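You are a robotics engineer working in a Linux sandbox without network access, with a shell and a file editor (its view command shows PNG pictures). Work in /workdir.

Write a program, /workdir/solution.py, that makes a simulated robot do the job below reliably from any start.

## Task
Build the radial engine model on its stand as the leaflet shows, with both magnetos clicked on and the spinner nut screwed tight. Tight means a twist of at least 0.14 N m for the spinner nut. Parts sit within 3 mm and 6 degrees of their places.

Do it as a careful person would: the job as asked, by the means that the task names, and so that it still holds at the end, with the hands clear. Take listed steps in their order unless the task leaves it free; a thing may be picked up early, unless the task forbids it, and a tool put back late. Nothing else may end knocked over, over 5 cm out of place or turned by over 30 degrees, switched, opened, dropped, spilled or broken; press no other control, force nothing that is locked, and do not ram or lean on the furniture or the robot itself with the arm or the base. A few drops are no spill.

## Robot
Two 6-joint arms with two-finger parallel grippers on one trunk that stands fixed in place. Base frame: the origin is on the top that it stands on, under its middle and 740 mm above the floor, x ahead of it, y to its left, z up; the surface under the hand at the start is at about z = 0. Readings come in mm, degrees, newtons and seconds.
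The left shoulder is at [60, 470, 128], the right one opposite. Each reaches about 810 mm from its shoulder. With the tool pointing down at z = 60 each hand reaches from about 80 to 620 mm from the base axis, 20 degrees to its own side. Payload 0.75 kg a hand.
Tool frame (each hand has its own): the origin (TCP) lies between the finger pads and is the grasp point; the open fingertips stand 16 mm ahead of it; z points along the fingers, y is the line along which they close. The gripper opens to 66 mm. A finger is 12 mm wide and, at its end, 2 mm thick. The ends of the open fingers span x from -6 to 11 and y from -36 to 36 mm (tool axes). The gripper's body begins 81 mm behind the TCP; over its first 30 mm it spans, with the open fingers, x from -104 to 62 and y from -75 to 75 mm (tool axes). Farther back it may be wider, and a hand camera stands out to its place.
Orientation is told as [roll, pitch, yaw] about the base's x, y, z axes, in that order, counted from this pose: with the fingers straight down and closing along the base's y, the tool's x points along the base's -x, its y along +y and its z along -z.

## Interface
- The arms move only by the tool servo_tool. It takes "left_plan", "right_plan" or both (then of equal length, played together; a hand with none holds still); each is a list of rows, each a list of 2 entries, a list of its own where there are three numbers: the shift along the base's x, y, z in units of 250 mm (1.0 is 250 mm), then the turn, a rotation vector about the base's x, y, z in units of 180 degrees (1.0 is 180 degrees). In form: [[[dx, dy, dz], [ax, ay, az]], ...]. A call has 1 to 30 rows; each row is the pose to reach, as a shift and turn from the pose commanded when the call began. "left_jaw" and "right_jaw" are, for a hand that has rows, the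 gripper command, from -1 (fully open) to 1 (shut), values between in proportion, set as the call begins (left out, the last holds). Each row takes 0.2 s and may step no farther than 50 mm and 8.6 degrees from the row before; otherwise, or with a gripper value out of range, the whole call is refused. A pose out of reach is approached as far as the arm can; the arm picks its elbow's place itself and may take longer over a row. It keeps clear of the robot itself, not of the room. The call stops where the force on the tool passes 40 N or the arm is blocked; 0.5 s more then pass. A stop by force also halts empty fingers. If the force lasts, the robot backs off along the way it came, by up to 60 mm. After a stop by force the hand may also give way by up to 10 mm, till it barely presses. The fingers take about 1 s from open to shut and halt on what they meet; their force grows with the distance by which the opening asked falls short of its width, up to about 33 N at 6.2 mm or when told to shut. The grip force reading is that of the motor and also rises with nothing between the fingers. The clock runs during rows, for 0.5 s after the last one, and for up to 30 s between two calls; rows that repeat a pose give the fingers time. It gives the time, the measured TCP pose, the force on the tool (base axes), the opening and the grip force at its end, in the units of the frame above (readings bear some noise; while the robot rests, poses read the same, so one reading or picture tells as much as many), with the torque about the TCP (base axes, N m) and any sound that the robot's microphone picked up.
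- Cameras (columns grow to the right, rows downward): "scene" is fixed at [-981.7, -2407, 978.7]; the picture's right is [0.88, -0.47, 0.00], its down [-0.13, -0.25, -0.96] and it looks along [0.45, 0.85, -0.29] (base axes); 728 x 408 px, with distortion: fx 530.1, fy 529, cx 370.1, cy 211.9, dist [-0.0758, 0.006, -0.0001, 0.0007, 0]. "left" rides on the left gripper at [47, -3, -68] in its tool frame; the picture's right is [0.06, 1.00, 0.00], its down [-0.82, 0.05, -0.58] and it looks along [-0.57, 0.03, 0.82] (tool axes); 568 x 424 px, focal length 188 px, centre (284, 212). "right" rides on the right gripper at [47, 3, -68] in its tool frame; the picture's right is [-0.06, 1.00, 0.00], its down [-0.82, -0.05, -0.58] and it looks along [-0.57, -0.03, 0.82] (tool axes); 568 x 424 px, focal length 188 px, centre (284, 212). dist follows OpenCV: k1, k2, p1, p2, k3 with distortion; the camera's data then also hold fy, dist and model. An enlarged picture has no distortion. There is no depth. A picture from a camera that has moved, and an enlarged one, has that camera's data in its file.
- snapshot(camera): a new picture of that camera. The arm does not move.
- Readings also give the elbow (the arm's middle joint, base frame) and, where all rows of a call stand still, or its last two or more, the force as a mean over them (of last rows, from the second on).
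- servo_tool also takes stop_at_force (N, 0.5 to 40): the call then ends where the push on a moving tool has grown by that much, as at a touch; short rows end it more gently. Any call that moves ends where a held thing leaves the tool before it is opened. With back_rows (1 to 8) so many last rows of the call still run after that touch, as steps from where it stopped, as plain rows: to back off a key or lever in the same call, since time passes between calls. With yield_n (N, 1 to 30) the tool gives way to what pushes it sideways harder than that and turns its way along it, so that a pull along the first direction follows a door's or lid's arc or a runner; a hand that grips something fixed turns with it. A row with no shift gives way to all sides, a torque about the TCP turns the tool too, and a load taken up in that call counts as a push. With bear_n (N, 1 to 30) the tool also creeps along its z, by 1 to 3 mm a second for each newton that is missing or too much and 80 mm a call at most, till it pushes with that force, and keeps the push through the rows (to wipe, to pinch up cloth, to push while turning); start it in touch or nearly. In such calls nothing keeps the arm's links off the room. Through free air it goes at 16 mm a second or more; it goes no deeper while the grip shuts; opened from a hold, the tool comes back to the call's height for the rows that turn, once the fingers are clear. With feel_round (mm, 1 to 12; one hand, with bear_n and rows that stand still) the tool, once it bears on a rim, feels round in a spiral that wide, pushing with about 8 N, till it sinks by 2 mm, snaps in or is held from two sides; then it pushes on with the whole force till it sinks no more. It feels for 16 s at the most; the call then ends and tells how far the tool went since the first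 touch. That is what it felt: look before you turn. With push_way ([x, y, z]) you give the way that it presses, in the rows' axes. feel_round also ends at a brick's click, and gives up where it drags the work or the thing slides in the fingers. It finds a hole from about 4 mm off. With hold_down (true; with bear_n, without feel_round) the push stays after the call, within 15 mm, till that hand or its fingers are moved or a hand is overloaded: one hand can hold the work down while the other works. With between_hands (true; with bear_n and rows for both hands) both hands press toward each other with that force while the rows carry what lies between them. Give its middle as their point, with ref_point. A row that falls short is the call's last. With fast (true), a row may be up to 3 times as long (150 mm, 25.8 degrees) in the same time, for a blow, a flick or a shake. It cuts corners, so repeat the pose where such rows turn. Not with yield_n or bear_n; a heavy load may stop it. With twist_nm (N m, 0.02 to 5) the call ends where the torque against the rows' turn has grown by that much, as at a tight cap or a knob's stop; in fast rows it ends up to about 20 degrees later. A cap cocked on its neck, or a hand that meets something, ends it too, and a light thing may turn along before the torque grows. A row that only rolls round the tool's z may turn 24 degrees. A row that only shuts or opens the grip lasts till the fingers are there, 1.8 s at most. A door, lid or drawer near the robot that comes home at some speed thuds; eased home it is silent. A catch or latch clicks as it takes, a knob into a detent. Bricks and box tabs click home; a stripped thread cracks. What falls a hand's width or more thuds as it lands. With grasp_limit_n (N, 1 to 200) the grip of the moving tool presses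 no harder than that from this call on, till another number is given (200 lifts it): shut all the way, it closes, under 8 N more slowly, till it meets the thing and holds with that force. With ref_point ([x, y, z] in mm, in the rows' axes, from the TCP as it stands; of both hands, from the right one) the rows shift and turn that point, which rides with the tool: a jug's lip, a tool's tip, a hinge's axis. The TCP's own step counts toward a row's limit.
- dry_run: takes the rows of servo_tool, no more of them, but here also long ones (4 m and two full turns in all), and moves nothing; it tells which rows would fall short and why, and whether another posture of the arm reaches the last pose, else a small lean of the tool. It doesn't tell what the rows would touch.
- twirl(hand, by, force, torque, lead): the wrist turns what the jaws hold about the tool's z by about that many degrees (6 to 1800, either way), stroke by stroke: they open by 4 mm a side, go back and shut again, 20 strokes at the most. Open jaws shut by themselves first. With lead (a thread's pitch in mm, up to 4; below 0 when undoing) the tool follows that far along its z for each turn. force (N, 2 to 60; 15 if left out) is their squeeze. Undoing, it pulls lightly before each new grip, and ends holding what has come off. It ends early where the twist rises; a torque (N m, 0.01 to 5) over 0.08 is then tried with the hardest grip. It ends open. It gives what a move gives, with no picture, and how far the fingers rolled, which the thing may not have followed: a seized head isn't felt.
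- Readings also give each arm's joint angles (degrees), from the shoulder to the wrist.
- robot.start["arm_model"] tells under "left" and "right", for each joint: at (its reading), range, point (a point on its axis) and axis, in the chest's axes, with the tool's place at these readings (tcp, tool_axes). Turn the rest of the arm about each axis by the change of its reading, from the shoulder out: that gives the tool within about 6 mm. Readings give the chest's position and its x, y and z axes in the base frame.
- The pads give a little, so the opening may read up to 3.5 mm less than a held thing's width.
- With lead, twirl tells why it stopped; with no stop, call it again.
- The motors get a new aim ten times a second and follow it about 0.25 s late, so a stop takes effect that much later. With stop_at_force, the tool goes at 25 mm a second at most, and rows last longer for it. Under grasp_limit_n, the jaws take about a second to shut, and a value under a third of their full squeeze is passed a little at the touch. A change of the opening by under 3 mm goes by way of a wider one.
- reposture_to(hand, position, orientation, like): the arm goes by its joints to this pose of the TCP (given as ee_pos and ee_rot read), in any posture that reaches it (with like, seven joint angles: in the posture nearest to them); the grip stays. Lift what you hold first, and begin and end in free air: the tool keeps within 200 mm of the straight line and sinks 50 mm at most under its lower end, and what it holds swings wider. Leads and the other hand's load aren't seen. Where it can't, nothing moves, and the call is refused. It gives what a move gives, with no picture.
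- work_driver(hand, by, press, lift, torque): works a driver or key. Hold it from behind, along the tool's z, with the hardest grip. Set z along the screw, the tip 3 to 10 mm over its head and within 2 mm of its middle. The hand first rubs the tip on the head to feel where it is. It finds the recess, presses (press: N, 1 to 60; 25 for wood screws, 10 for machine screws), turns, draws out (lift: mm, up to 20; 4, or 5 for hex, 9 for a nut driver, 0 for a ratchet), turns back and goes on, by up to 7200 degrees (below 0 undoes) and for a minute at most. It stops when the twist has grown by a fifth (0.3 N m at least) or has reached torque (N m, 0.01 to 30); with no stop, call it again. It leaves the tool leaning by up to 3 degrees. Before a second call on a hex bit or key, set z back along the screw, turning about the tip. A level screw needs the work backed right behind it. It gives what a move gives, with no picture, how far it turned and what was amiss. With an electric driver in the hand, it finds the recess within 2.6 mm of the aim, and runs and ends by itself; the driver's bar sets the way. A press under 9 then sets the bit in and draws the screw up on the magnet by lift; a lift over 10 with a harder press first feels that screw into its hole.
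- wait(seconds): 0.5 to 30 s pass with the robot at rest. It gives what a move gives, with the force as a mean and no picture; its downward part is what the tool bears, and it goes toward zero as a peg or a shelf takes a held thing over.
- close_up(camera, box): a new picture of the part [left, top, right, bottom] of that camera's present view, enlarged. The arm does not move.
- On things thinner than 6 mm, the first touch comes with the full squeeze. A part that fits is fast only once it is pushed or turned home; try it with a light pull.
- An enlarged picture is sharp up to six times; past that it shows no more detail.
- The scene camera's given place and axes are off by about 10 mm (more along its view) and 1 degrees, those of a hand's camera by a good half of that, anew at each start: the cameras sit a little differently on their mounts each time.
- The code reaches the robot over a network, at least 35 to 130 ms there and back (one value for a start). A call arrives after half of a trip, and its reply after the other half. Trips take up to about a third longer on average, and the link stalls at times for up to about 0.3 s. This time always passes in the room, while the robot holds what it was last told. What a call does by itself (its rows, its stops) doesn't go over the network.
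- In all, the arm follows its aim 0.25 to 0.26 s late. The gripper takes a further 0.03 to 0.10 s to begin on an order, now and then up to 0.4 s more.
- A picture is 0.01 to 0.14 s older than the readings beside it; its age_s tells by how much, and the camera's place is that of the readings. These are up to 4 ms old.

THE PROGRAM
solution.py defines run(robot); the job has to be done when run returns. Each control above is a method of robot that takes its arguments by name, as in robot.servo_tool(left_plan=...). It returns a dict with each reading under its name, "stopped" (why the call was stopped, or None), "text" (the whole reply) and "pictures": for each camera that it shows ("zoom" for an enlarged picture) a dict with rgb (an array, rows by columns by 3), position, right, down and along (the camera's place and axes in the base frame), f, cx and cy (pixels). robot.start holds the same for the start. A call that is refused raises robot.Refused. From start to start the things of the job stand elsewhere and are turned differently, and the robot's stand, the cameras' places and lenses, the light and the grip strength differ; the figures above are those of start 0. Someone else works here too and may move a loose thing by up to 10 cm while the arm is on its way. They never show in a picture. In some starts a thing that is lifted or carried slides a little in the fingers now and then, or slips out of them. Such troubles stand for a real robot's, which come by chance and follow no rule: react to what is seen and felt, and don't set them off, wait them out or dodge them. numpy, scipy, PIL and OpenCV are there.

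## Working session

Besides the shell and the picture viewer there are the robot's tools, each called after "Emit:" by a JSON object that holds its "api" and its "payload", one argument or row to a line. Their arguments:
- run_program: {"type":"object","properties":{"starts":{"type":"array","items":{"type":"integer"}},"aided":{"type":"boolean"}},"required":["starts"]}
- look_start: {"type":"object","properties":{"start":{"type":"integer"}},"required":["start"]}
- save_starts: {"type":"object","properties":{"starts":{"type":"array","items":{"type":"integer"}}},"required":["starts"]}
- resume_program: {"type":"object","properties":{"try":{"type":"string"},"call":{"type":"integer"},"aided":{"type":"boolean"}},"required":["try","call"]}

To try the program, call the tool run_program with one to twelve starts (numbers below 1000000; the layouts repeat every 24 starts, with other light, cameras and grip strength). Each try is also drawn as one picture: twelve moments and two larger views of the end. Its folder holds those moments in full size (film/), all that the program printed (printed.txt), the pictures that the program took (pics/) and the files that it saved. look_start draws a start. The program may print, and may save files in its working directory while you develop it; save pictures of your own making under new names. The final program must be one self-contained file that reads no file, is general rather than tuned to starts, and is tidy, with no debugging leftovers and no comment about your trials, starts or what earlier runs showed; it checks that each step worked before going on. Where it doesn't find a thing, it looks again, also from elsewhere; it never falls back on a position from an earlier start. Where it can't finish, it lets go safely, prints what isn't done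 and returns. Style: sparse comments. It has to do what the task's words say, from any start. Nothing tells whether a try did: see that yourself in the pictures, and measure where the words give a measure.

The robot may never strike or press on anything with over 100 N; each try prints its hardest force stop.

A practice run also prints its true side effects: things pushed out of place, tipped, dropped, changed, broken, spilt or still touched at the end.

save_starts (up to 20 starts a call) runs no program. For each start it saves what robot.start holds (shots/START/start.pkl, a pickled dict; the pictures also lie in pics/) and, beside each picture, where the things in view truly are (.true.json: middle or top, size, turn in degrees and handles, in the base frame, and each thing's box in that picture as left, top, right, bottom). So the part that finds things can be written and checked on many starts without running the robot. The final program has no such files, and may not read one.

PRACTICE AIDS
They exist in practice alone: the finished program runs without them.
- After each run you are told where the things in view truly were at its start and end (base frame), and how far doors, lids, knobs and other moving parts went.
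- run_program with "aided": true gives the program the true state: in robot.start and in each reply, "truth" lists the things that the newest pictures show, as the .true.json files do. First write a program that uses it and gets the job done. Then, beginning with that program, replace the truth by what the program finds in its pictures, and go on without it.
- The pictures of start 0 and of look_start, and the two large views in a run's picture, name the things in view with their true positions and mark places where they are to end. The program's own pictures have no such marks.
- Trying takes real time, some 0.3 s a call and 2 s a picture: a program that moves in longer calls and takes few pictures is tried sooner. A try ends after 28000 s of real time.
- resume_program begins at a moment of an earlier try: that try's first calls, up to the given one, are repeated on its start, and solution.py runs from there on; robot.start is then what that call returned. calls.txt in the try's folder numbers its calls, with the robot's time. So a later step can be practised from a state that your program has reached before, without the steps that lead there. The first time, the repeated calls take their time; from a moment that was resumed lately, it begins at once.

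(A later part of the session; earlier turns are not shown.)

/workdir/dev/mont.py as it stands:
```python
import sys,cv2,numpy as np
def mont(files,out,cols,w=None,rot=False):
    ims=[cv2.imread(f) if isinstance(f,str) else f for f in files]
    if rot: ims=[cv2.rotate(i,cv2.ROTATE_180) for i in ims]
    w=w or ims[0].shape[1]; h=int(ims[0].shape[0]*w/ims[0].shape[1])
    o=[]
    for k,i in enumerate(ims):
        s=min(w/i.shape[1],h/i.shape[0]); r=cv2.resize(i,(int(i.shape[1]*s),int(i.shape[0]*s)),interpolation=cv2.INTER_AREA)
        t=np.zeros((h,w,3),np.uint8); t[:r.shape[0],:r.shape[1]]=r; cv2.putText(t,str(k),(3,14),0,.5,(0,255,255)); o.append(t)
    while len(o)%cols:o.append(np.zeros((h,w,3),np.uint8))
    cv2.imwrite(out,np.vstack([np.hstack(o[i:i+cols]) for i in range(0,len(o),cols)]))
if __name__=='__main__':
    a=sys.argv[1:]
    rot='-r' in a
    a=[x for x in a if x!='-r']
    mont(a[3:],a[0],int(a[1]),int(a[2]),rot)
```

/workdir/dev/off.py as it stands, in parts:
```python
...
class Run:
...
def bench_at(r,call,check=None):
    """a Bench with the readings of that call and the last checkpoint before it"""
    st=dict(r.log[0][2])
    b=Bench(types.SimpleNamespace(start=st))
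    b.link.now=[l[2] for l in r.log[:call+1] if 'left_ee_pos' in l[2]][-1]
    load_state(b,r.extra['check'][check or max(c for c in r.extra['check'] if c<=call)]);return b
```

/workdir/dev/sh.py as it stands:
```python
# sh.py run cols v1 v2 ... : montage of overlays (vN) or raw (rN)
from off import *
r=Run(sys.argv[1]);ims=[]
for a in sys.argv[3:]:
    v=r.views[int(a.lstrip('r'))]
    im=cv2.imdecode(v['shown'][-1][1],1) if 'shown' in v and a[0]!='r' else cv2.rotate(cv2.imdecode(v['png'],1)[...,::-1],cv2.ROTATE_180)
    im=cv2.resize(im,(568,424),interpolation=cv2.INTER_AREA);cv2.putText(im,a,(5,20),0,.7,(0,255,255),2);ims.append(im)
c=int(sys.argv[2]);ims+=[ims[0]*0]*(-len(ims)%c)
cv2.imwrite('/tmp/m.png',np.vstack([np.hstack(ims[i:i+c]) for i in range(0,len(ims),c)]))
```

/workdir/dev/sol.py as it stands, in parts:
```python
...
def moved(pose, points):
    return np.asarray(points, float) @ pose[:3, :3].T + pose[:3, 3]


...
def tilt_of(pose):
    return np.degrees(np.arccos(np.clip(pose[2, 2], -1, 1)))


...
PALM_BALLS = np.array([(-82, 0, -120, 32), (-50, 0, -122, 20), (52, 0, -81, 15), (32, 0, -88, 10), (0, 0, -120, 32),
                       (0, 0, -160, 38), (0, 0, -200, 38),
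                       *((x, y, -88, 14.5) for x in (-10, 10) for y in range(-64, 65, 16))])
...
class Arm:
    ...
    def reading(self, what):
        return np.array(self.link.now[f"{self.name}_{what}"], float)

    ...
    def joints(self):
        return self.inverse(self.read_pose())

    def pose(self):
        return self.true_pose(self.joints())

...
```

View /workdir/runs/024_start23/film.png

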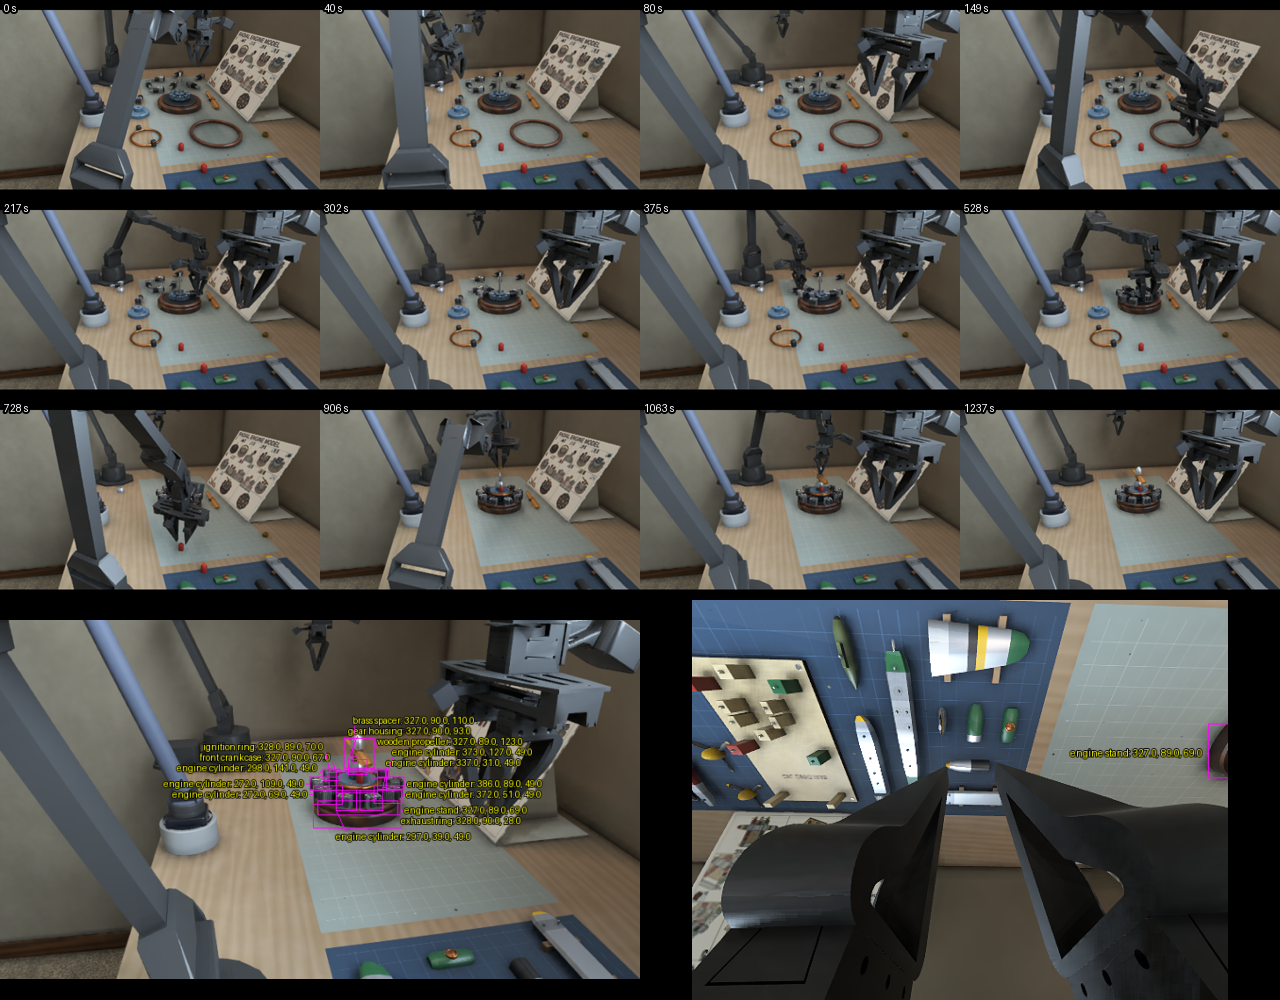

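```bash
cd /workdir/dev; python3 sh.py 024_start7 3 127 r129 r130 ; cp /tmp/m.png /tmp/a.png; python3 sh.py 024_start4 3 138 140 141; python3 -c "
import cv2,numpy as np
cv2.imwrite('/tmp/m.png',np.vstack([cv2.imread('/tmp/a.png'),cv2.imread('/tmp/m.png')]))"; cd ../runs; for s in 4 7 23 0 2; do echo "== $s"; grep -v settle 024_start$s/notes.txt | awk '/PICK/{f=0} /PICK (front|gear|brass|prop)/{f=1} f' | grep -E 'lower|down|seated' | cut -c1-130; done
```

```text
== 4
[c367 v102 t662]   lower 77 [-0.29 -0.02 78.31 -0.21  0.13 -0.07] [4.9 8.  1. ] 32.80
[c368 v102 t664]   lower 55 [-0.06  0.25 55.15  0.06 -0.17 -0.14] [0.8 1.8 1.6] 32.80
[c369 v102 t666]   lower 33 [-0.2  -0.54 35.27 -0.06 -0.21 -0.2 ] [-0.6  0.1  2.5] 32.80
[c370 v102 t668]   lower 11 [ 0.21 -0.2  12.56 -0.03 -0.23 -0.13] [0.2 0.3 2.5] 32.80
[c371 v102 t670]   lower -3 [ 0.08 -0.42  2.16 -0.05 -0.46 -0.2 ] [-0.5 -0.4  6.8] 32.80
[c372 v103 t670]   down front crankcase 2.44 [-0.79  0.11  2.44  0.88  1.11 -0.21]
[c376 v104 t676]   seated front crankcase (0.6707335166007966, 223) [ 0.45 -0.01  0.43 -0.11 -0.22  0.43]
[c459 v127 t836]   lower 47 [-0.05 -0.16 46.41 -0.04  0.13  0.05] [  7.6 -11.6   2.3] 32.50
[c460 v127 t838]   lower 25 [ 0.31 -0.22 25.1  -0.04  0.03  0.12] [ 7.8 -9.7  1.6] 32.50
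[c461 v127 t840]   lower 3 [ 0.05 -0.07  4.57 -0.05 -0.27  0.09] [ 1.4 -2.6  4.9] 32.50
[c462 v127 t841]   lower -3 [ 0.69  0.04  4.61 -0.05 -0.87  0.1 ] [ 1.6 -3.8 11.9] 32.50
[c463 v128 t841]   down gear housing -0.15 [ 0.57  0.02 -0.15 -0.12 -0.07  0.11]
[c467 v129 t847]   seated gear housing (0.6876649260520935, 62) [-0.24 -0.23  0.85  0.22 -0.59  0.01]
[c486 v133 t894]   lower 25 [-0.22  0.6  26.28  0.2   0.07  0.05] [ 7.1 11.9  2.7] 16.50
[c487 v133 t896]   lower 3 [ 0.25 -0.08  3.4   0.08 -0.04 -0.04] [ 7.2 12.1  1.8] 16.50
[c488 v133 t898]   lower -3 [ 0.19  0.1   0.43  0.07 -0.34 -0.08] [ 6.  11.8  1.7] 16.50
[c489 v134 t898]   down brass spacer 0.34 [ 0.26  0.06  0.34 -0.16 -0.46 -0.08]
[c493 v135 t903]   seated brass spacer (0.6160909533500671, 36) [ 0.34  0.04  0.01 -0.    0.09 -0.  ]
[c508 v139 t931]   lower 13 [-0.07 -0.35 20.34 -0.3  -0.39 -0.12] [2.8 2.2 2.9] 25.90
[c510 v139 t950]   lower -3 [-0.35 -0.16 -1.12 -0.41 -0.82  0.14] [ -5.3 -10.6  11.7] 26.60
[c511 v140 t950]   down propeller 0.74 [-1.64 -0.67  0.74 -0.24  0.47  1.67]
[c515 v141 t955]   seated propeller (0.06883190551155169, 70) [ 0.32  0.09  2.03 -0.13 -0.19  2.63]
== 7
[c338 v97 t614]   lower 77 [-0.5   0.31 75.99  0.07  0.11 -0.1 ] [ 0.6 -0.3  2.6] 32.60
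[c339 v97 t616]   lower 55 [-0.8   0.05 53.7   0.07  0.11 -0.2 ] [ 1.  -1.1  2.3] 32.60
[c340 v97 t619]   lower 33 [-0.55  0.26 31.72  0.15  0.16 -0.09] [-0.2 -1.1  2.1] 32.60
[c341 v97 t621]   lower 11 [-0.4  -0.35  9.44 -0.15  0.1  -0.03] [0.2 0.5 1.6] 32.60
[c342 v97 t623]   lower -3 [-0.07  0.05 -2.23 -0.05 -0.08  0.07] [1.9 0.  7.2] 32.60
[c343 v98 t623]   down front crankcase 0.08 [ 0.07  0.12  0.08 -0.07 -0.12 -1.17]
[c347 v99 t629]   seated front crankcase (0.679887056350708, 239) [-0.07 -0.19  1.01  0.34 -0.51 -1.12]
[c435 v122 t804]   lower 47 [ 0.08  0.53 45.54  0.11 -0.1   0.1 ] [ 0.  -1.2  3.4] 34.70
[c436 v122 t806]   lower 25 [ 0.02  0.3  23.75  0.11  0.1  -0.2 ] [-0.5 -0.6  3.1] 34.70
[c437 v122 t808]   lower 3 [-0.23  0.25  0.67  0.1   0.2  -0.2 ] [ 0.8 -1.4  2.5] 34.70
[c438 v122 t810]   lower -3 [ 0.01  0.19 -0.13  0.11  0.1  -0.2 ] [-0.3 -0.7 12.4] 34.70
[c439 v123 t810]   down gear housing -0.15 [ 0.06  0.18 -0.15  0.05 -0.12 -0.2 ]
[c443 v124 t815]   seated gear housing (0.6622554063796997, 58) [ 0.3   0.24  0.76  0.07 -0.64  0.01]
[c459 v128 t853]   lower 25 [-0.66  0.61 33.24  0.35 -0.74 -0.25] [ 0.2  1.6 -0.6] 16.50
[c461 v128 t873]   lower -3 [ 0.22  0.69 -2.2   0.16 -0.15  0.02] [-2.2 -8.   8.1] 16.70
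[c462 v129 t873]   down brass spacer 0.20 [-2.11  0.67  0.2   0.18  1.7   0.02]
[c466 v130 t878]   seated brass spacer (-0.0317763033348712, 41) [-0.27 -1.06 -0.34 -0.36  0.2  -0.01]
== 23
[c372 v105 t657]   lower 77 [-0.78 -1.1  75.66 -0.02  0.05 -0.04] [ 3.1 -5.1  1.4] 32.60
[c373 v105 t659]   lower 55 [-0.28 -0.52 56.36 -0.1   0.16 -0.03] [-0.4  0.   1.8] 32.60
[c374 v105 t661]   lower 33 [-0.26 -0.31 36.44  0.01  0.06 -0.01] [-0.3  2.2  3.9] 32.60
[c375 v105 t664]   lower 11 [-0.05 -0.42 12.72  0.02 -0.02  0.02] [ 1.2 -0.3  2.6] 32.60
[c376 v105 t665]   lower -3 [-0.21 -0.5   0.5   0.13 -0.12 -0.01] [0.3 0.1 6.6] 32.60
[c377 v106 t665]   down front crankcase 0.79 [-0.76 -0.6   0.79 -0.09  0.89  0.02]
[c381 v107 t671]   seated front crankcase (0.7710431814193726, 224) [-0.19  0.02  0.93 -0.   -0.65  0.06]
[c473 v130 t843]   lower 47 [ 0.57 -0.61 47.37 -0.24  0.04 -0.09] [-0.3 -0.2  2.9] 34.90
[c474 v130 t846]   lower 25 [ 0.84 -0.23 44.25 -0.09 -1.36  0.  ] [-1.9  3.1 22.3] 34.90
[c475 v131 t846]   down gear housing 44.31 [ 0.69 -0.28 44.31 -0.1  -0.15 -0.  ]
[c484 v133 t869]   lower 47 [ 0.29 -0.12 44.99 -0.03  0.04  0.18] [-0.9 -0.1  1.9] 34.90
[c485 v133 t871]   lower 25 [ 0.51 -0.14 22.58 -0.11  0.04  0.2 ] [0.5 0.  2.1] 34.90
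[c486 v133 t874]   lower 3 [ 0.39 -0.41  0.26 -0.08  0.14  0.22] [-0.2 -1.3  1.9] 34.90
[c487 v133 t875]   lower -3 [ 0.56 -0.37  0.06 -0.09  0.04  0.23] [-1.2 -0.3 13.5] 34.90
[c488 v134 t875]   down gear housing 0.18 [ 0.53 -0.37  0.18 -0.09 -0.18  0.23]
[c492 v135 t880]   seated gear housing (0.7476892471313477, 52) [ 0.55 -0.12  0.68  0.06 -0.45  0.  ]
[c508 v139 t916]   lower 25 [-1.37 -0.4  24.44  0.02  0.09 -0.16] [5.2 9.6 1.9] 16.50
[c509 v139 t918]   lower 3 [-0.02 -0.06  2.84  0.02 -0.01 -0.17] [ 6.5 13.3  0.8] 16.50
[c510 v139 t920]   lower -3 [-0.08  0.07  0.03  0.02 -0.31 -0.18] [ 5.8 11.5  2.7] 16.50
[c511 v140 t920]   down brass spacer -0.09 [ 0.04  0.07 -0.09 -0.16 -0.35 -0.19]
[c515 v141 t925]   seated brass spacer (0.6034736633300781, 36) [ 0.46 -0.06 -0.17 -0.06 -0.21  0.  ]
[c532 v145 t966]   lower 13 [-0.81  0.22 12.2   0.09 -0.03  0.01] [-0.4 -1.1  2. ] 26.70
[c533 v145 t968]   lower -3 [-0.7   0.27  0.7   0.14 -0.16 -0.02] [ 1.3 -2.4 11.1] 26.70
[c534 v146 t968]   down propeller 0.77 [-0.88  0.25  0.77  0.1   0.16 -0.22]
[c538 v147 t972]   seated propeller (0.5976927280426025, 118) [-0.1   0.36  0.73  0.29  0.6   0.04]
== 0
[c366 v100 t652]   lower 77 [ 0.24 -0.5  76.79 -0.03 -0.06  0.05] [-0.1  0.2  1.4] 32.20
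[c367 v100 t654]   lower 55 [ 0.17  0.02 54.3  -0.04  0.05 -0.01] [0.  0.2 1.1] 32.20
[c368 v100 t656]   lower 33 [-0.36 -0.74 32.91 -0.01 -0.04  0.03] [ 0.2 -0.7  1.7] 32.20
[c369 v100 t658]   lower 11 [-0.18 -0.49 11.62  0.   -0.03 -0.03] [1.  0.1 2.1] 32.20
[c370 v100 t660]   lower -3 [ 0.11 -0.03 -0.17 -0.11  0.05 -0.01] [-0.5  0.1  9.4] 32.20
[c371 v101 t660]   down front crankcase -0.12 [ 0.16 -0.05 -0.12 -0.11 -0.05 -0.  ]
[c375 v102 t666]   seated front crankcase (0.6296440381192715, 241) [ 0.1  -0.09  0.37 -0.01 -0.09 -0.03]
[c479 v128 t865]   lower 47 [ 0.39 -0.29 46.34 -0.03  0.07 -0.05] [ 0.5 -0.2  2.6] 35.10
[c480 v128 t867]   lower 25 [-0.34 -0.09 25.64 -0.02 -0.03  0.1 ] [1.3 1.  1.2] 35.10
[c481 v128 t869]   lower 3 [ 0.26 -0.23  1.96 -0.11 -0.02  0.04] [0.3 0.3 2.3] 35.10
[c482 v128 t870]   lower -3 [ 0.47 -0.29 -0.04 -0.1  -0.02  0.05] [-0.9  0.2 10.5] 35.10
[c483 v129 t870]   down gear housing -0.07 [ 0.53 -0.27 -0.07  0.01 -0.27  0.05]
[c487 v130 t876]   seated gear housing (0.7042396549240363, 57) [ 0.01 -0.4   0.78  0.13 -0.07  0.  ]
[c500 v133 t903]   lower -2 [-0.2  -1.3  -0.4  -0.21 -0.26  0.14] [0.2 2.5 8.2] 16.40
[c521 v137 t953]   lower 25 [ 0.24  0.02 24.45  0.03  0.33  0.2 ] [-0.9 -0.1  1.7] 16.90
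[c522 v137 t955]   lower 3 [ 0.17 -0.03  2.55 -0.06  0.23  0.15] [ 0.7 -0.5  2.7] 16.90
[c523 v137 t957]   lower -3 [ 0.3  -0.03 -0.38 -0.07 -0.17  0.16] [ 0.9 -1.9  9.7] 16.90
[c524 v138 t957]   down brass spacer -0.47 [ 0.34 -0.04 -0.47 -0.02 -0.11  0.14]
[c528 v139 t962]   seated brass spacer (0.7456411123275757, 53) [ 0.08 -0.09  0.32 -0.11 -0.01 -0.  ]
[c544 v143 t994]   lower 13 [-0.36 -0.27 12.94 -0.21  0.21  0.01] [0.4 0.6 3.1] 26.30
[c545 v143 t996]   lower -3 [-0.47  0.38  0.24 -0.16  0.07  0.03] [-0.1  0.8 12.7] 26.30
[c546 v144 t996]   down propeller 0.33 [-0.66  0.36  0.33  0.02  1.56 -1.37]
[c550 v145 t1000]   seated propeller (0.6301878094673157, 124) [-0.22  0.22  0.21 -0.22  0.75 -1.22]
== 2
[c420 v118 t794]   lower 77 [-0.49  0.27 76.73 -0.08  0.07  0.17] [ 2.4 -1.3  3. ] 31.90
[c421 v118 t796]   lower 55 [ 0.38  0.69 56.95 -0.01 -0.14 -0.14] [-0.2 -0.8  5. ] 31.90
[c422 v118 t798]   lower 33 [ 0.51  0.39 35.64  0.07 -0.41  0.17] [-0.3 -0.6  4.5] 31.90
[c423 v118 t800]   lower 11 [ 0.33  0.29 14.27 -0.14 -0.22  0.4 ] [-0.8  0.8  5.3] 31.90
[c424 v118 t802]   lower -3 [ 0.36  0.63  0.35  0.01 -0.29  0.14] [-2.1  0.7  5.8] 31.90
[c425 v119 t802]   down front crankcase 0.65 [-0.33  0.35  0.65 -0.46  0.88  0.22]
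[c429 v120 t808]   seated front crankcase (0.6957702880736503, 238) [-0.21 -0.01  0.66 -0.04 -0.13  0.31]
[c516 v143 t990]   lower 47 [ 0.24  0.28 48.25  0.02 -0.11  0.19] [ 1.7 -1.1  2.5] 35.50
[c517 v143 t992]   lower 25 [ 0.21  0.25 26.08  0.05  0.09  0.28] [ 0.9 -1.6  2.4] 35.60
[c518 v143 t994]   lower 3 [ 0.09  0.05  3.17  0.07 -0.02  0.29] [ 0.8 -1.3  1.6] 35.60
[c519 v143 t996]   lower -3 [ 0.53 -0.09  0.39 -0.02 -0.01  0.31] [ 0.6 -0.5  8.2] 35.60
[c520 v144 t996]   down gear housing 0.36 [ 0.53 -0.08  0.36 -0.01  0.1   0.31]
[c524 v145 t1001]   seated gear housing (0.6678265819032104, 53) [ 0.4   0.13  0.74  0.05 -0.35  0.  ]
[c542 v149 t1045]   lower 25 [-0.62 -0.31 29.    0.02 -0.41 -0.28] [5.5 9.8 1.7] 16.70
[c543 v149 t1047]   lower 3 [-1.26  0.24  5.28  0.11 -0.3  -0.12] [ 5.9 11.6  0.4] 16.70
[c544 v149 t1048]   lower -3 [-1.13  0.01 -0.02  0.11 -0.3  -0.09] [ 5.1 10.2  2.3] 16.70
[c545 v150 t1048]   down brass spacer -0.09 [-1.1   0.01 -0.09  0.08 -0.28 -0.09]
[c549 v151 t1053]   seated brass spacer (0.5818881392478943, 44) [-0.46 -0.09 -0.26  0.23 -0.41  0.  ]
[c569 v155 t1107]   lower 13 [ 0.21  0.31 14.07 -0.27  0.13 -0.04] [ 0.7 -1.5  3.1] 26.30
[c570 v155 t1109]   lower -3 [-0.18  0.34  0.47 -0.23 -0.    0.02] [ 1.  -0.6  7.8] 26.30
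[c571 v156 t1109]   down propeller 0.82 [-0.89  0.74  0.82  1.61  3.56 -0.92]
[c575 v157 t1114]   seated propeller (0.5412822365760803, 106) [-0.62  0.47  0.57  0.3   0.36 -0.14]
```

View /tmp/m.png

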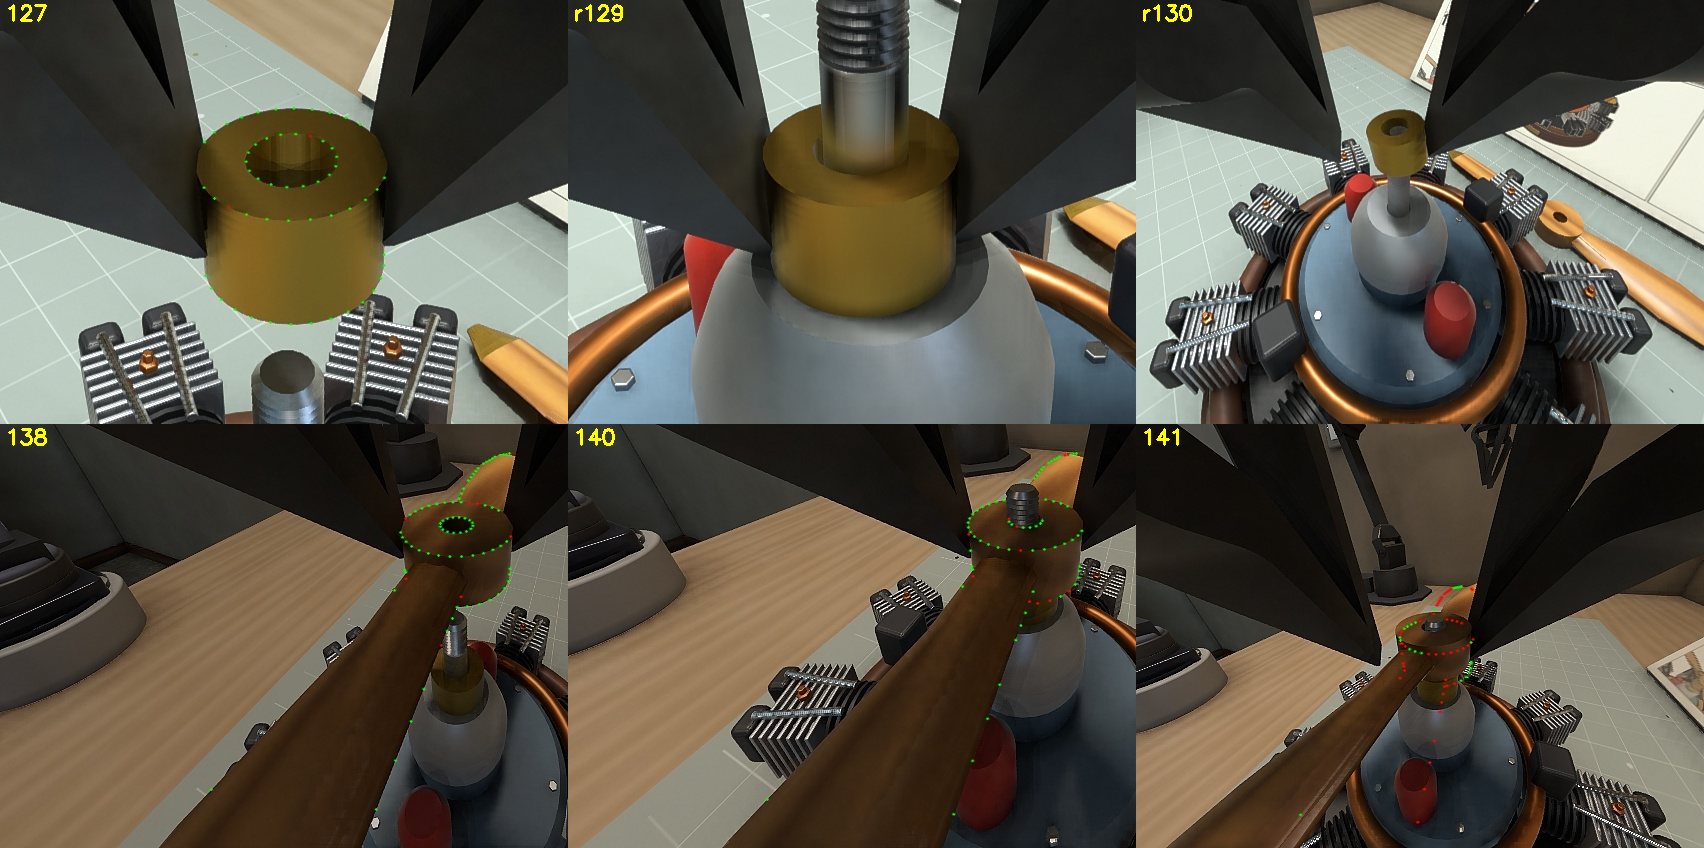

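```bash
cd /workdir/runs; grep -v -E 'settle|dry_run' 024_start1/notes.txt | awk '/c27[0-9] /{f=1} f' | cut -c1-150 | head -90; grep -E '\] cylinder' 024_start1/notes.txt | head -1
```

```text
[c272 v74 t484]   seated cylinder (0.4880099892616272, 135) [ 0.58 -0.37  1.68  0.18  0.35 -0.6 ]
[c272 v74 t484] PICK cylinder 1.89 left 0.00 [209.77 366.86] 
[c279 v75 t499]   lying cylinder 0.03 0.18 [200.04 369.81  -0.06   0.01  -0.01  29.61] [-7.04  7.34 -0.06  0.01 -0.01  0.33]
[c279 v75 t499] TROUBLE the cylinder is not where it was
[c279 v75 t499] PICK cylinder 2.26 left 0.00 [469.45 238.75] 
[c281 v76 t502]   lying cylinder 0.59 0.74 [470.69 238.78   0.2   -0.     0.06  -0.07] [ 1.24  0.03  0.2  -0.    0.06  0.18]
[c285 v76 t511]   grasp [-0.13  0.81  0.08  0.08 -0.12  0.1 ] [-0.25  0.7   1.76 -0.02 -0.02  0.2 ] 26.10 22.4
[c287 v77 t513]   held cylinder 26.10 0.63 124 [-0.13 -0.04 -0.05  0.6   0.34  0.46]
[c287 v77 t513] DELIVER 0.76 [287.11  32.3   33.9 ]
[c290 v78 t523]   stand (0.44725317, 343) 0.67 [ 0.23  0.41  0.24  0.03 -0.05 -0.08]
[c293 v79 t527]   held cylinder 26.10 0.58 124 [ 0.12  0.01 -0.12 -0.3   0.15  0.04]
[c294 v80 t527]   stand (0.5375317, 700) 0.71 [ 0.02  0.11  0.51  0.07 -0.01  0.04]
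[c296 v80 t534]   lower -3 [ 0.16  0.07  0.47  0.2  -0.12 -0.21] [-0.6 -0.1  8.6] 26.10
[c297 v81 t534]   held cylinder 26.10 0.54 124 [-0.07  0.   -0.01  0.38 -0.14  0.05]
[c297 v81 t534]   down cylinder 0.54 [ 0.06  0.16  0.52  0.58  0.03 -0.27]
[c301 v82 t539]   seated cylinder (0.40562694656286225, 125) [ 0.64  0.27  1.27  0.54  0.45 -0.16]
[c301 v82 t539] PICK cylinder 2.55 left 0.00 [568.53 325.63] 
[c305 v83 t553]   lying cylinder 0.60 0.75 [569.12 325.67  -0.07   0.     0.12  11.42] [ 0.59 -0.08 -0.07  0.02  0.12  0.11]
[c309 v83 t562]   grasp [-0.17 -0.29 -1.19  0.07  0.05  0.18] [-1.52 -0.69  0.75  0.28 -0.45  0.17] 26.10 22.2
[c311 v84 t564]   held cylinder 26.10 0.60 125 [-0.25  0.01  0.07  0.42  0.11  0.08]
[c311 v84 t564] DELIVER 1.09 [381.18  72.01  33.9 ]
[c313 v85 t567]   stand (0.472684, 354) 0.68 [-0.13 -0.56 -0.2  -0.07 -0.2  -0.03]
[c316 v86 t570]   held cylinder 26.10 0.53 125 [ 0.29  0.09  0.48 -0.22 -1.2   0.2 ]
[c317 v87 t570]   stand (0.5517583, 673) 0.72 [ 0.09  0.1   0.32  0.04 -0.21  0.07]
[c321 v87 t585]   lower -3 [ 0.97 -0.71  0.43 -0.06 -0.26 -0.11] [-0.9  1.6  6.6] 26.10
[c322 v88 t585]   held cylinder 26.10 0.43 125 [ 0.18 -0.11 -0.29  0.63 -0.9   0.04]
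[c322 v88 t585]   down cylinder 1.29 [ 0.94 -0.44  0.97  0.57  0.64 -0.14]
[c326 v89 t590]   seated cylinder (0.4904113929327605, 135) [ 0.93  0.12  1.8   0.99  0.36 -0.23]
[c337 v91 t602] cylinder [(0.49, array([146., 329.])), (0.1, array([481., 184.]))]
[c337 v91 t602] PICK cylinder 7.27 left 6.44 [145.73 329.19] relay
[c343 v92 t613]   lying cylinder 0.58 0.73 [146.67 329.45   0.65  -0.07  -0.03  31.64] [ 0.93 -0.27  0.65 -0.07 -0.01 -0.29]
[c348 v92 t626]   grasp [-0.43 -0.57 -0.12  0.21  0.04  0.1 ] [-0.35 -0.84  0.14  0.31  0.01 -0.  ] 11.60 21.9
[c350 v93 t628]   held cylinder 11.60 0.29 100 [ 0.14  0.51  0.28  3.67 -9.37  0.27]
[c350 v93 t628] DELIVER 0.25 [130.    64.05   0.  ]
[c352 v94 t632]   held cylinder 11.60 0.30 97 [-0.06  0.34  2.24 -1.79  6.12 -0.18]
[c354 v94 t635]   lower -2 [-1.24 -0.17 -0.16 -0.05  0.44 -0.07] [ 0.4 -0.9  2.2] 11.60
[c357 v94 t640] PICK cylinder 0.36 left 0.00 [130.    64.05] relay
[c359 v95 t642]   lying cylinder 0.28 0.45 [133.34  66.73  -1.96   0.06   0.06  90.44] [ 2.68 -3.34 -1.96  0.08  0.    0.44]
[c359 v95 t642] TROUBLE the cylinder is not where it was
[c369 v97 t648] cylinder [(0.55, array([130.,  68.]))]
[c369 v97 t648] PICK cylinder 0.35 left 0.00 [129.72  67.53] relay
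[c371 v98 t654]   lying cylinder 0.60 0.75 [129.88  67.58  -0.02   0.15  -0.23  97.04] [ 0.03 -0.17 -0.02 -0.06 -0.23 -0.15]
[c375 v98 t662]   grasp [-1.22  0.19  0.54  0.01 -0.14 -0.1 ] [-1.1  -0.58  0.86  0.21 -0.04 -0.2 ] 26.10 21.6
[c377 v99 t664]   held cylinder 26.10 0.38 122 [ 0.18  0.08  0.58 -0.06  5.03 -0.01]
[c377 v99 t664] DELIVER 0.16 [130.    64.05   0.  ]
[c379 v100 t667]   held cylinder 26.10 0.34 123 [ 0.05 -0.01 -0.25  0.51  0.35 -0.24]
[c381 v100 t670]   lower -2 [-0.34 -0.36  0.52  0.09 -0.01  0.19] [0.9 1.4 9. ] 26.10
[c384 v100 t676] PICK cylinder 0.69 left 0.31 [130.    64.05] relay
[c386 v101 t678]   lying cylinder 0.64 0.77 [130.1   62.51  -0.04   0.06  -0.21  89.64] [-1.54 -0.1  -0.04 -0.09 -0.17 -0.36]
[c390 v101 t687]   grasp [-0.93 -0.7  -0.52  0.14 -0.15 -0.04] [-0.32  0.29  0.17 -0.05  0.05 -0.03] 26.00 22.0
[c392 v102 t689]   held cylinder 26.00 0.62 118 [ 0.05  0.01 -0.22  0.61  0.22 -0.14]
[c392 v102 t689] DELIVER 0.15 [130.    64.05   0.  ]
[c394 v103 t691]   held cylinder 26.00 0.62 118 [ 0.01 -0.01  0.08  0.23 -0.1  -0.04]
[c396 v103 t695]   lower -2 [ 0.35  0.76  0.05 -0.08  0.05 -0.12] [-0.4  1.5  7.7] 26.00
[c399 v103 t701] PICK cylinder 0.72 left 0.31 [130.    64.05] relay
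[c401 v104 t704]   lying cylinder 0.60 0.78 [129.04  63.95  -0.05   0.06  -0.03  89.96] [-0.1   0.96 -0.05  0.02 -0.06 -0.04]
[c405 v104 t712]   grasp [ 0.38 -0.57  0.35  0.05  0.17  0.07] [ 0.13 -0.58  1.2  -0.01 -0.03 -0.11] 26.00 21.6
[c407 v105 t714]   held cylinder 26.00 0.65 127 [-0.16  0.02 -0.15  0.01  0.62 -0.09]
[c407 v105 t714] DELIVER 0.18 [130.    64.05   0.  ]
[c409 v106 t716]   held cylinder 26.00 0.67 121 [ 0.05  0.26  0.18 -2.18 -0.2  -0.09]
[c411 v106 t720]   lower -2 [-0.19  0.38  0.39 -0.01 -0.16 -0.11] [-0.2 -2.2  9.6] 26.00
[c414 v106 t726] PICK cylinder 1.80 left 1.23 [130.    64.05] relay
[c416 v107 t728]   lying cylinder 0.62 0.75 [129.62  63.68  -0.47  -0.03  -0.07  89.71] [-0.37  0.38 -0.47 -0.07 -0.03 -0.29]
[c420 v107 t738]   grasp [ 0.53  0.76 -0.05  0.11  0.13 -0.03] [ 0.62  0.96  0.3   0.08  0.13 -0.21] 26.30 22.4
[c422 v108 t740]   held cylinder 26.30 0.71 133 [-0.13  0.11 -0.02 -0.41 -0.4   0.24]
[c422 v108 t740] DELIVER 5.20 [362.91  36.39  33.9 ]
[c424 v109 t747]   stand (0.58763397, 750) 0.75 [-0.01  0.01 -0.02  0.11 -0.06  0.13]
[c427 v110 t750]   held cylinder 26.30 0.61 132 [ 0.19 -0.12 -0.6   0.8   0.77  0.1 ]
[c428 v111 t750]   stand (0.593936, 756) 0.75 [-0.04  0.17  0.01  0.07 -0.05  0.04]
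[c432 v111 t764]   lower -3 [ 1.87 -0.15  6.18 -0.15 -0.5  -0.26] [ 1.   0.4 11.6] 26.30
[c433 v112 t764]   held cylinder 26.30 0.62 115 [-0.28  0.08  0.3  -0.14 -3.91  0.08]
[c433 v112 t764]   down cylinder 8.71 [ 0.77 -0.2   7.05 -0.27  3.41 -0.43]
[c435 v113 t765]   held cylinder 26.30 0.49 115 [ 0.01  0.01  0.   -0.05 -0.4   0.01]
[c436 v114 t765]   stand (0.5905509, 737) 0.74 [-0.11 -0.12  0.04  0.11 -0.04  0.04]
[c440 v114 t780]   lower -3 [ 4.5  -0.98 18.77 -0.23 -1.99 -0.03] [-5.6  7.  22.2] 26.30
[c441 v115 t780]   held cylinder 26.30 0.54 115 [ 0.    0.01  0.05  0.08 -0.05  0.04]
[c441 v115 t780]   down cylinder 17.79 [ 4.51 -0.96 18.75 -0.14 -1.93 -0.03]
[c443 v116 t782]   held cylinder 26.30 0.47 115 [ 0.   -0.01 -0.04 -0.02  0.05 -0.03]
[c444 v117 t782]   stand (0.6023108, 731) 0.75 [ 0.25 -0.05 -0.15  0.1  -0.04 -0.01]
[c447 v117 t793]   lower -3 [ 4.59  0.   18.61 -0.05 -1.92 -0.14] [-4.   6.9 25.1] 26.30
[c448 v118 t793]   held cylinder 26.30 0.53 115 [-0.02 -0.03  0.01 -0.08  0.15 -0.05]
[c448 v118 t793]   down cylinder 17.53 [ 4.62  0.   18.55 -0.15 -2.06 -0.13]
[c450 v119 t794]   held cylinder 26.30 0.48 115 [ 0.01  0.02 -0.02  0.15 -0.12  0.08]
[c451 v120 t794]   stand (0.60995656, 740) 0.75 [-0.2   0.02 -0.37  0.1  -0.04 -0.04]
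[c458 v120 t821]   lower -3 [ 5.01 -0.86 19.21 -0.31 -2.27 -0.15] [-6.4  7.8 28.6] 26.30
[c459 v121 t821]   held cylinder 26.30 0.43 115 [-0.03  0.    0.07 -0.02 -0.03 -0.04]
[c459 v121 t821]   down cylinder 18.03 [ 5.   -0.88 19.14 -0.35 -2.24 -0.12]
[c461 v122 t822]   held cylinder 26.30 0.51 115 [-0.01  0.03  0.01 -0.12 -0.01 -0.05]
[c462 v123 t822]   stand (0.57983595, 737) 0.74 [-0.17  0.3  -0.    0.12 -0.03  0.04]
[c467 v123 t840]   lower -3 [ 4.95 -0.79 18.52 -0.08 -1.84 -0.07] [-5.9  7.2 28. ] 26.30
[c84 v23 t94] cylinder [(0.54, array([210., 367.])), (0.53, array([124., 195.])), (0.53, array([425., 430.])), (0.53, array([469., 239.])), (0.53, array([112., 277.])), (0.51, array([349., 225.])), (0.5, array([319., 364.])), (0.47, array([132., 115.])), (0.35, array([568., 325.])), (0.12, array([524.,  30.]))]
```

```bash
cd /workdir/dev; python3 sh.py 024_start1 3 93 94 95 99 111 112 r114 r115 r131; grep -v -E 'settle|dry_run' ../runs/024_start1/notes.txt | awk '/c476 /{f=1} f' | cut -c1-150;  grep -v -E 'settle|dry_run' ../runs/024_start1/notes.txt | grep -E 'PICK|DELIVER' | head -16
```

```text
[c476 v127 t854] TROUBLE the cylinder does not go onto its seat
[c476 v127 t854] DELIVER 0.31 [130.    64.05   0.  ]
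[c478 v128 t862]   held cylinder 26.30 0.70 116 [-0.17  0.08  0.25 -0.72 -0.04 -0.35]
[c480 v128 t866]   lower -2 [ 0.84  1.15 -0.58  0.22  0.44 -0.11] [-0.2 -3.5 13.9] 26.30
[c483 v128 t873] PICK cylinder 1.90 left 1.23 [130.    64.05] relay
[c485 v129 t876]   lying cylinder 0.64 0.76 [129.04  65.8    0.16   0.1   -0.21  89.77] [ 1.75  0.96  0.16 -0.07 -0.19 -0.23]
[c489 v129 t885]   grasp [ 1.2   0.07  0.28 -0.06  0.15 -0.25] [ 2.22 -0.62  1.18  0.04 -0.05 -0.25] 26.00 21.8
[c491 v130 t888]   held cylinder 26.00 0.33 101 [ 0.17  0.01  0.54 -0.05  4.33 -0.3 ]
[c491 v130 t888] DELIVER 0.32 [130.    64.05   0.  ]
[c493 v131 t890]   held cylinder 26.00 0.41 101 [ 0.23  0.17  0.06 -1.02  1.09 -0.36]
[c495 v131 t894]   lower -2 [-2.07 -1.02  0.66 -0.16  0.78  0.12] [-1.1 -0.3  8.2] 26.00
[c499 v131 t904] real s 1172.73 cpu 73.00
[c95 v25 t118] PICK exhaust ring 4.80 right 1.23 [ 428.98 -131.88] 
[c105 v27 t160] DELIVER 2.99 [322.52  79.68  21.8 ]
[c120 v32 t190] PICK cylinder 1.84 left 0.00 [348.77 225.37] 
[c129 v34 t209] DELIVER 1.21 [325.   20.3  33.9]
[c144 v39 t237] PICK cylinder 0.86 left 0.00 [318.79 363.83] 
[c154 v41 t260] DELIVER 0.15 [299.4  134.55  33.9 ]
[c168 v46 t282] PICK cylinder 0.89 left 0.00 [131.61 115.2 ] 
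[c177 v48 t300] DELIVER 0.19 [269.82 105.97  33.9 ]
[c191 v53 t324] PICK cylinder 1.06 left 0.00 [111.71 277.2 ] 
[c204 v55 t347] DELIVER 0.31 [339.36 136.32  33.9 ]
[c220 v60 t378] PICK cylinder 1.20 left 0.00 [425.26 430.06] 
[c230 v62 t399] DELIVER 0.49 [265.04  65.83  33.9 ]
[c248 v67 t439] PICK cylinder 1.47 left 0.00 [124.17 194.95] 
[c258 v69 t461] DELIVER 0.73 [372.16 112.16  33.9 ]
[c272 v74 t484] PICK cylinder 1.89 left 0.00 [209.77 366.86] 
[c279 v75 t499] PICK cylinder 2.26 left 0.00 [469.45 238.75] 
```

View /tmp/m.png

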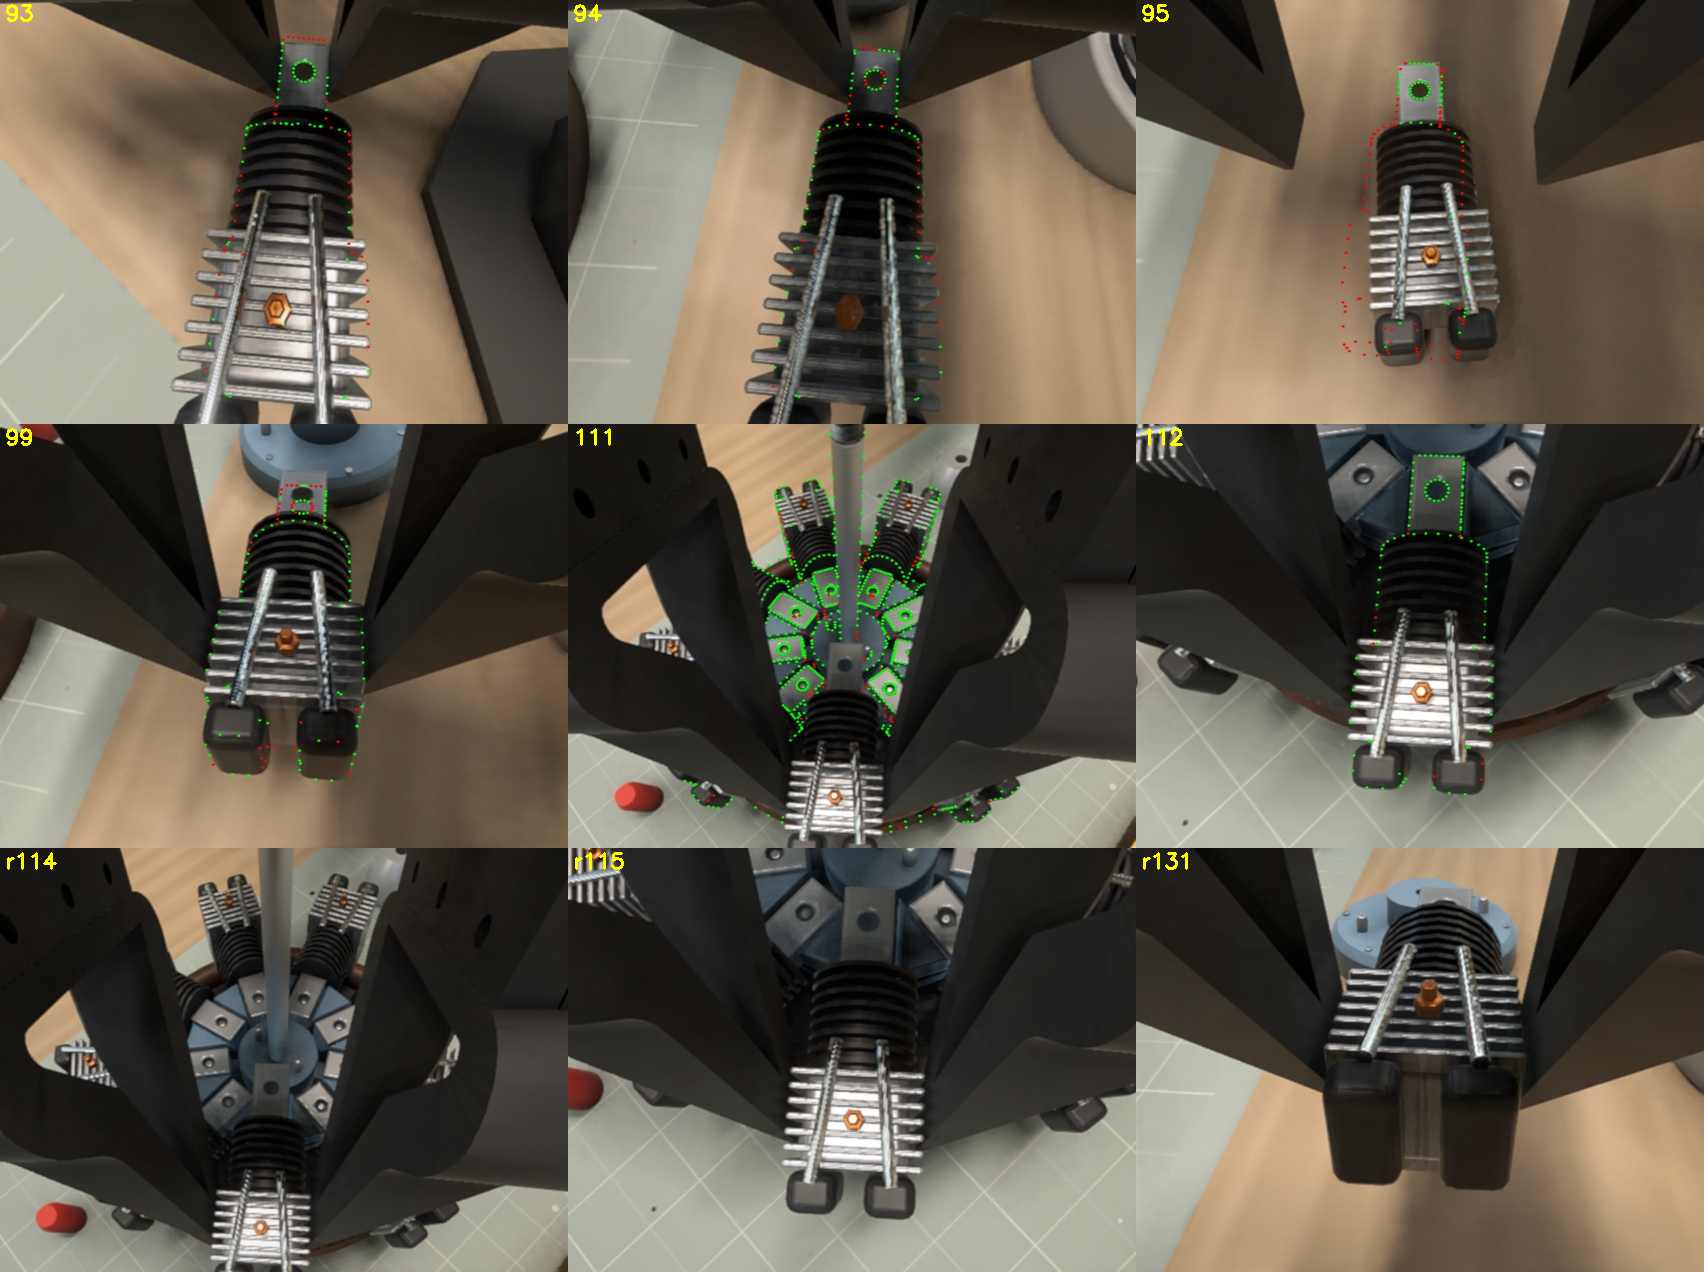

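```bash
cd /workdir/dev; cat > d2.py <<'E'
from off import *
r=Run('024_start1')
for c in (432,440,447,458,467):
    b=bench_at(r,c);a=b.left
    top=moved(inv(a.pose())@b.stand,[0,0,137.7])
    d=norm(PALM_BALLS[:,:3]-top,axis=1)-PALM_BALLS[:,3]
    print(c,top,d.min(),d.argmin(),tilt_of(a.pose()),a.joints(),a.reading('wrist_torque'),a.reading('force'))
E
python3 d2.py; ls; ls ../runs/024_start1/film
```

```text
432 [-41.27   0.73 -94.26] 9.087485320405065 1 159.69906447420567 [  54.94   27.9    83.6    -1.43   49.44 -170.15] [ 0.79  0.81 -0.07] [ 1.   0.4 11.6]
440 [-38.33  -0.47 -87.2 ] 13.846505536955029 11 153.87554205113565 [  55.44   24.55   88.23   -3.8    42.54 -167.55] [ 0.78  0.77 -0.12] [-5.6  7.  22.2]
447 [-38.91  -1.3  -87.79] 14.437077950515576 11 153.94968799450066 [  55.59   24.77   87.92   -4.93   42.88 -165.39] [ 0.73  0.76 -0.19] [-4.   6.9 25.1]
458 [-37.56   1.59 -87.08] 13.123483375593242 11 153.61030533555342 [  55.09   24.29   88.74   -2.24   41.85 -170.46] [ 0.92  0.88 -0.22] [-6.4  7.8 28.6]
467 [-40.45   0.08 -88.3 ] 15.022609270820361 1 153.98365065408217 [  55.36   25.     87.5    -3.86   42.95 -167.76] [ 0.84  0.89 -0.26] [-5.9  7.2 28. ]
a1.py
a10.py
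a11.py
a12.py
a13.py
a2.py
a3.py
a4.py
a5.py
a6.py
a7.py
a7b.py
a8.py
a9.py
bak
base0.py
build.sh
d1.py
d2.py
e1.py
e2.py
hook.py
lay.png
lay.py
m.png
m2.png
models.py
mont.py
o1.txt
o11.pkl
o12.pkl
o2.txt
o6.pkl
off.py
p1.py
plot.py
res.py
sh.py
shape0.py
sol.py
src
t.py
t1.py
t2.py
t3.py
t4.py
t5.py
x1.py
x2.py
x3.py
x4.py
00_0s.png
01_38s.png
02_65s.png
03_111s.png
04_160s.png
05_229s.png
06_290s.png
07_406s.png
08_502s.png
09_691s.png
10_810s.png
11_904s.png
```

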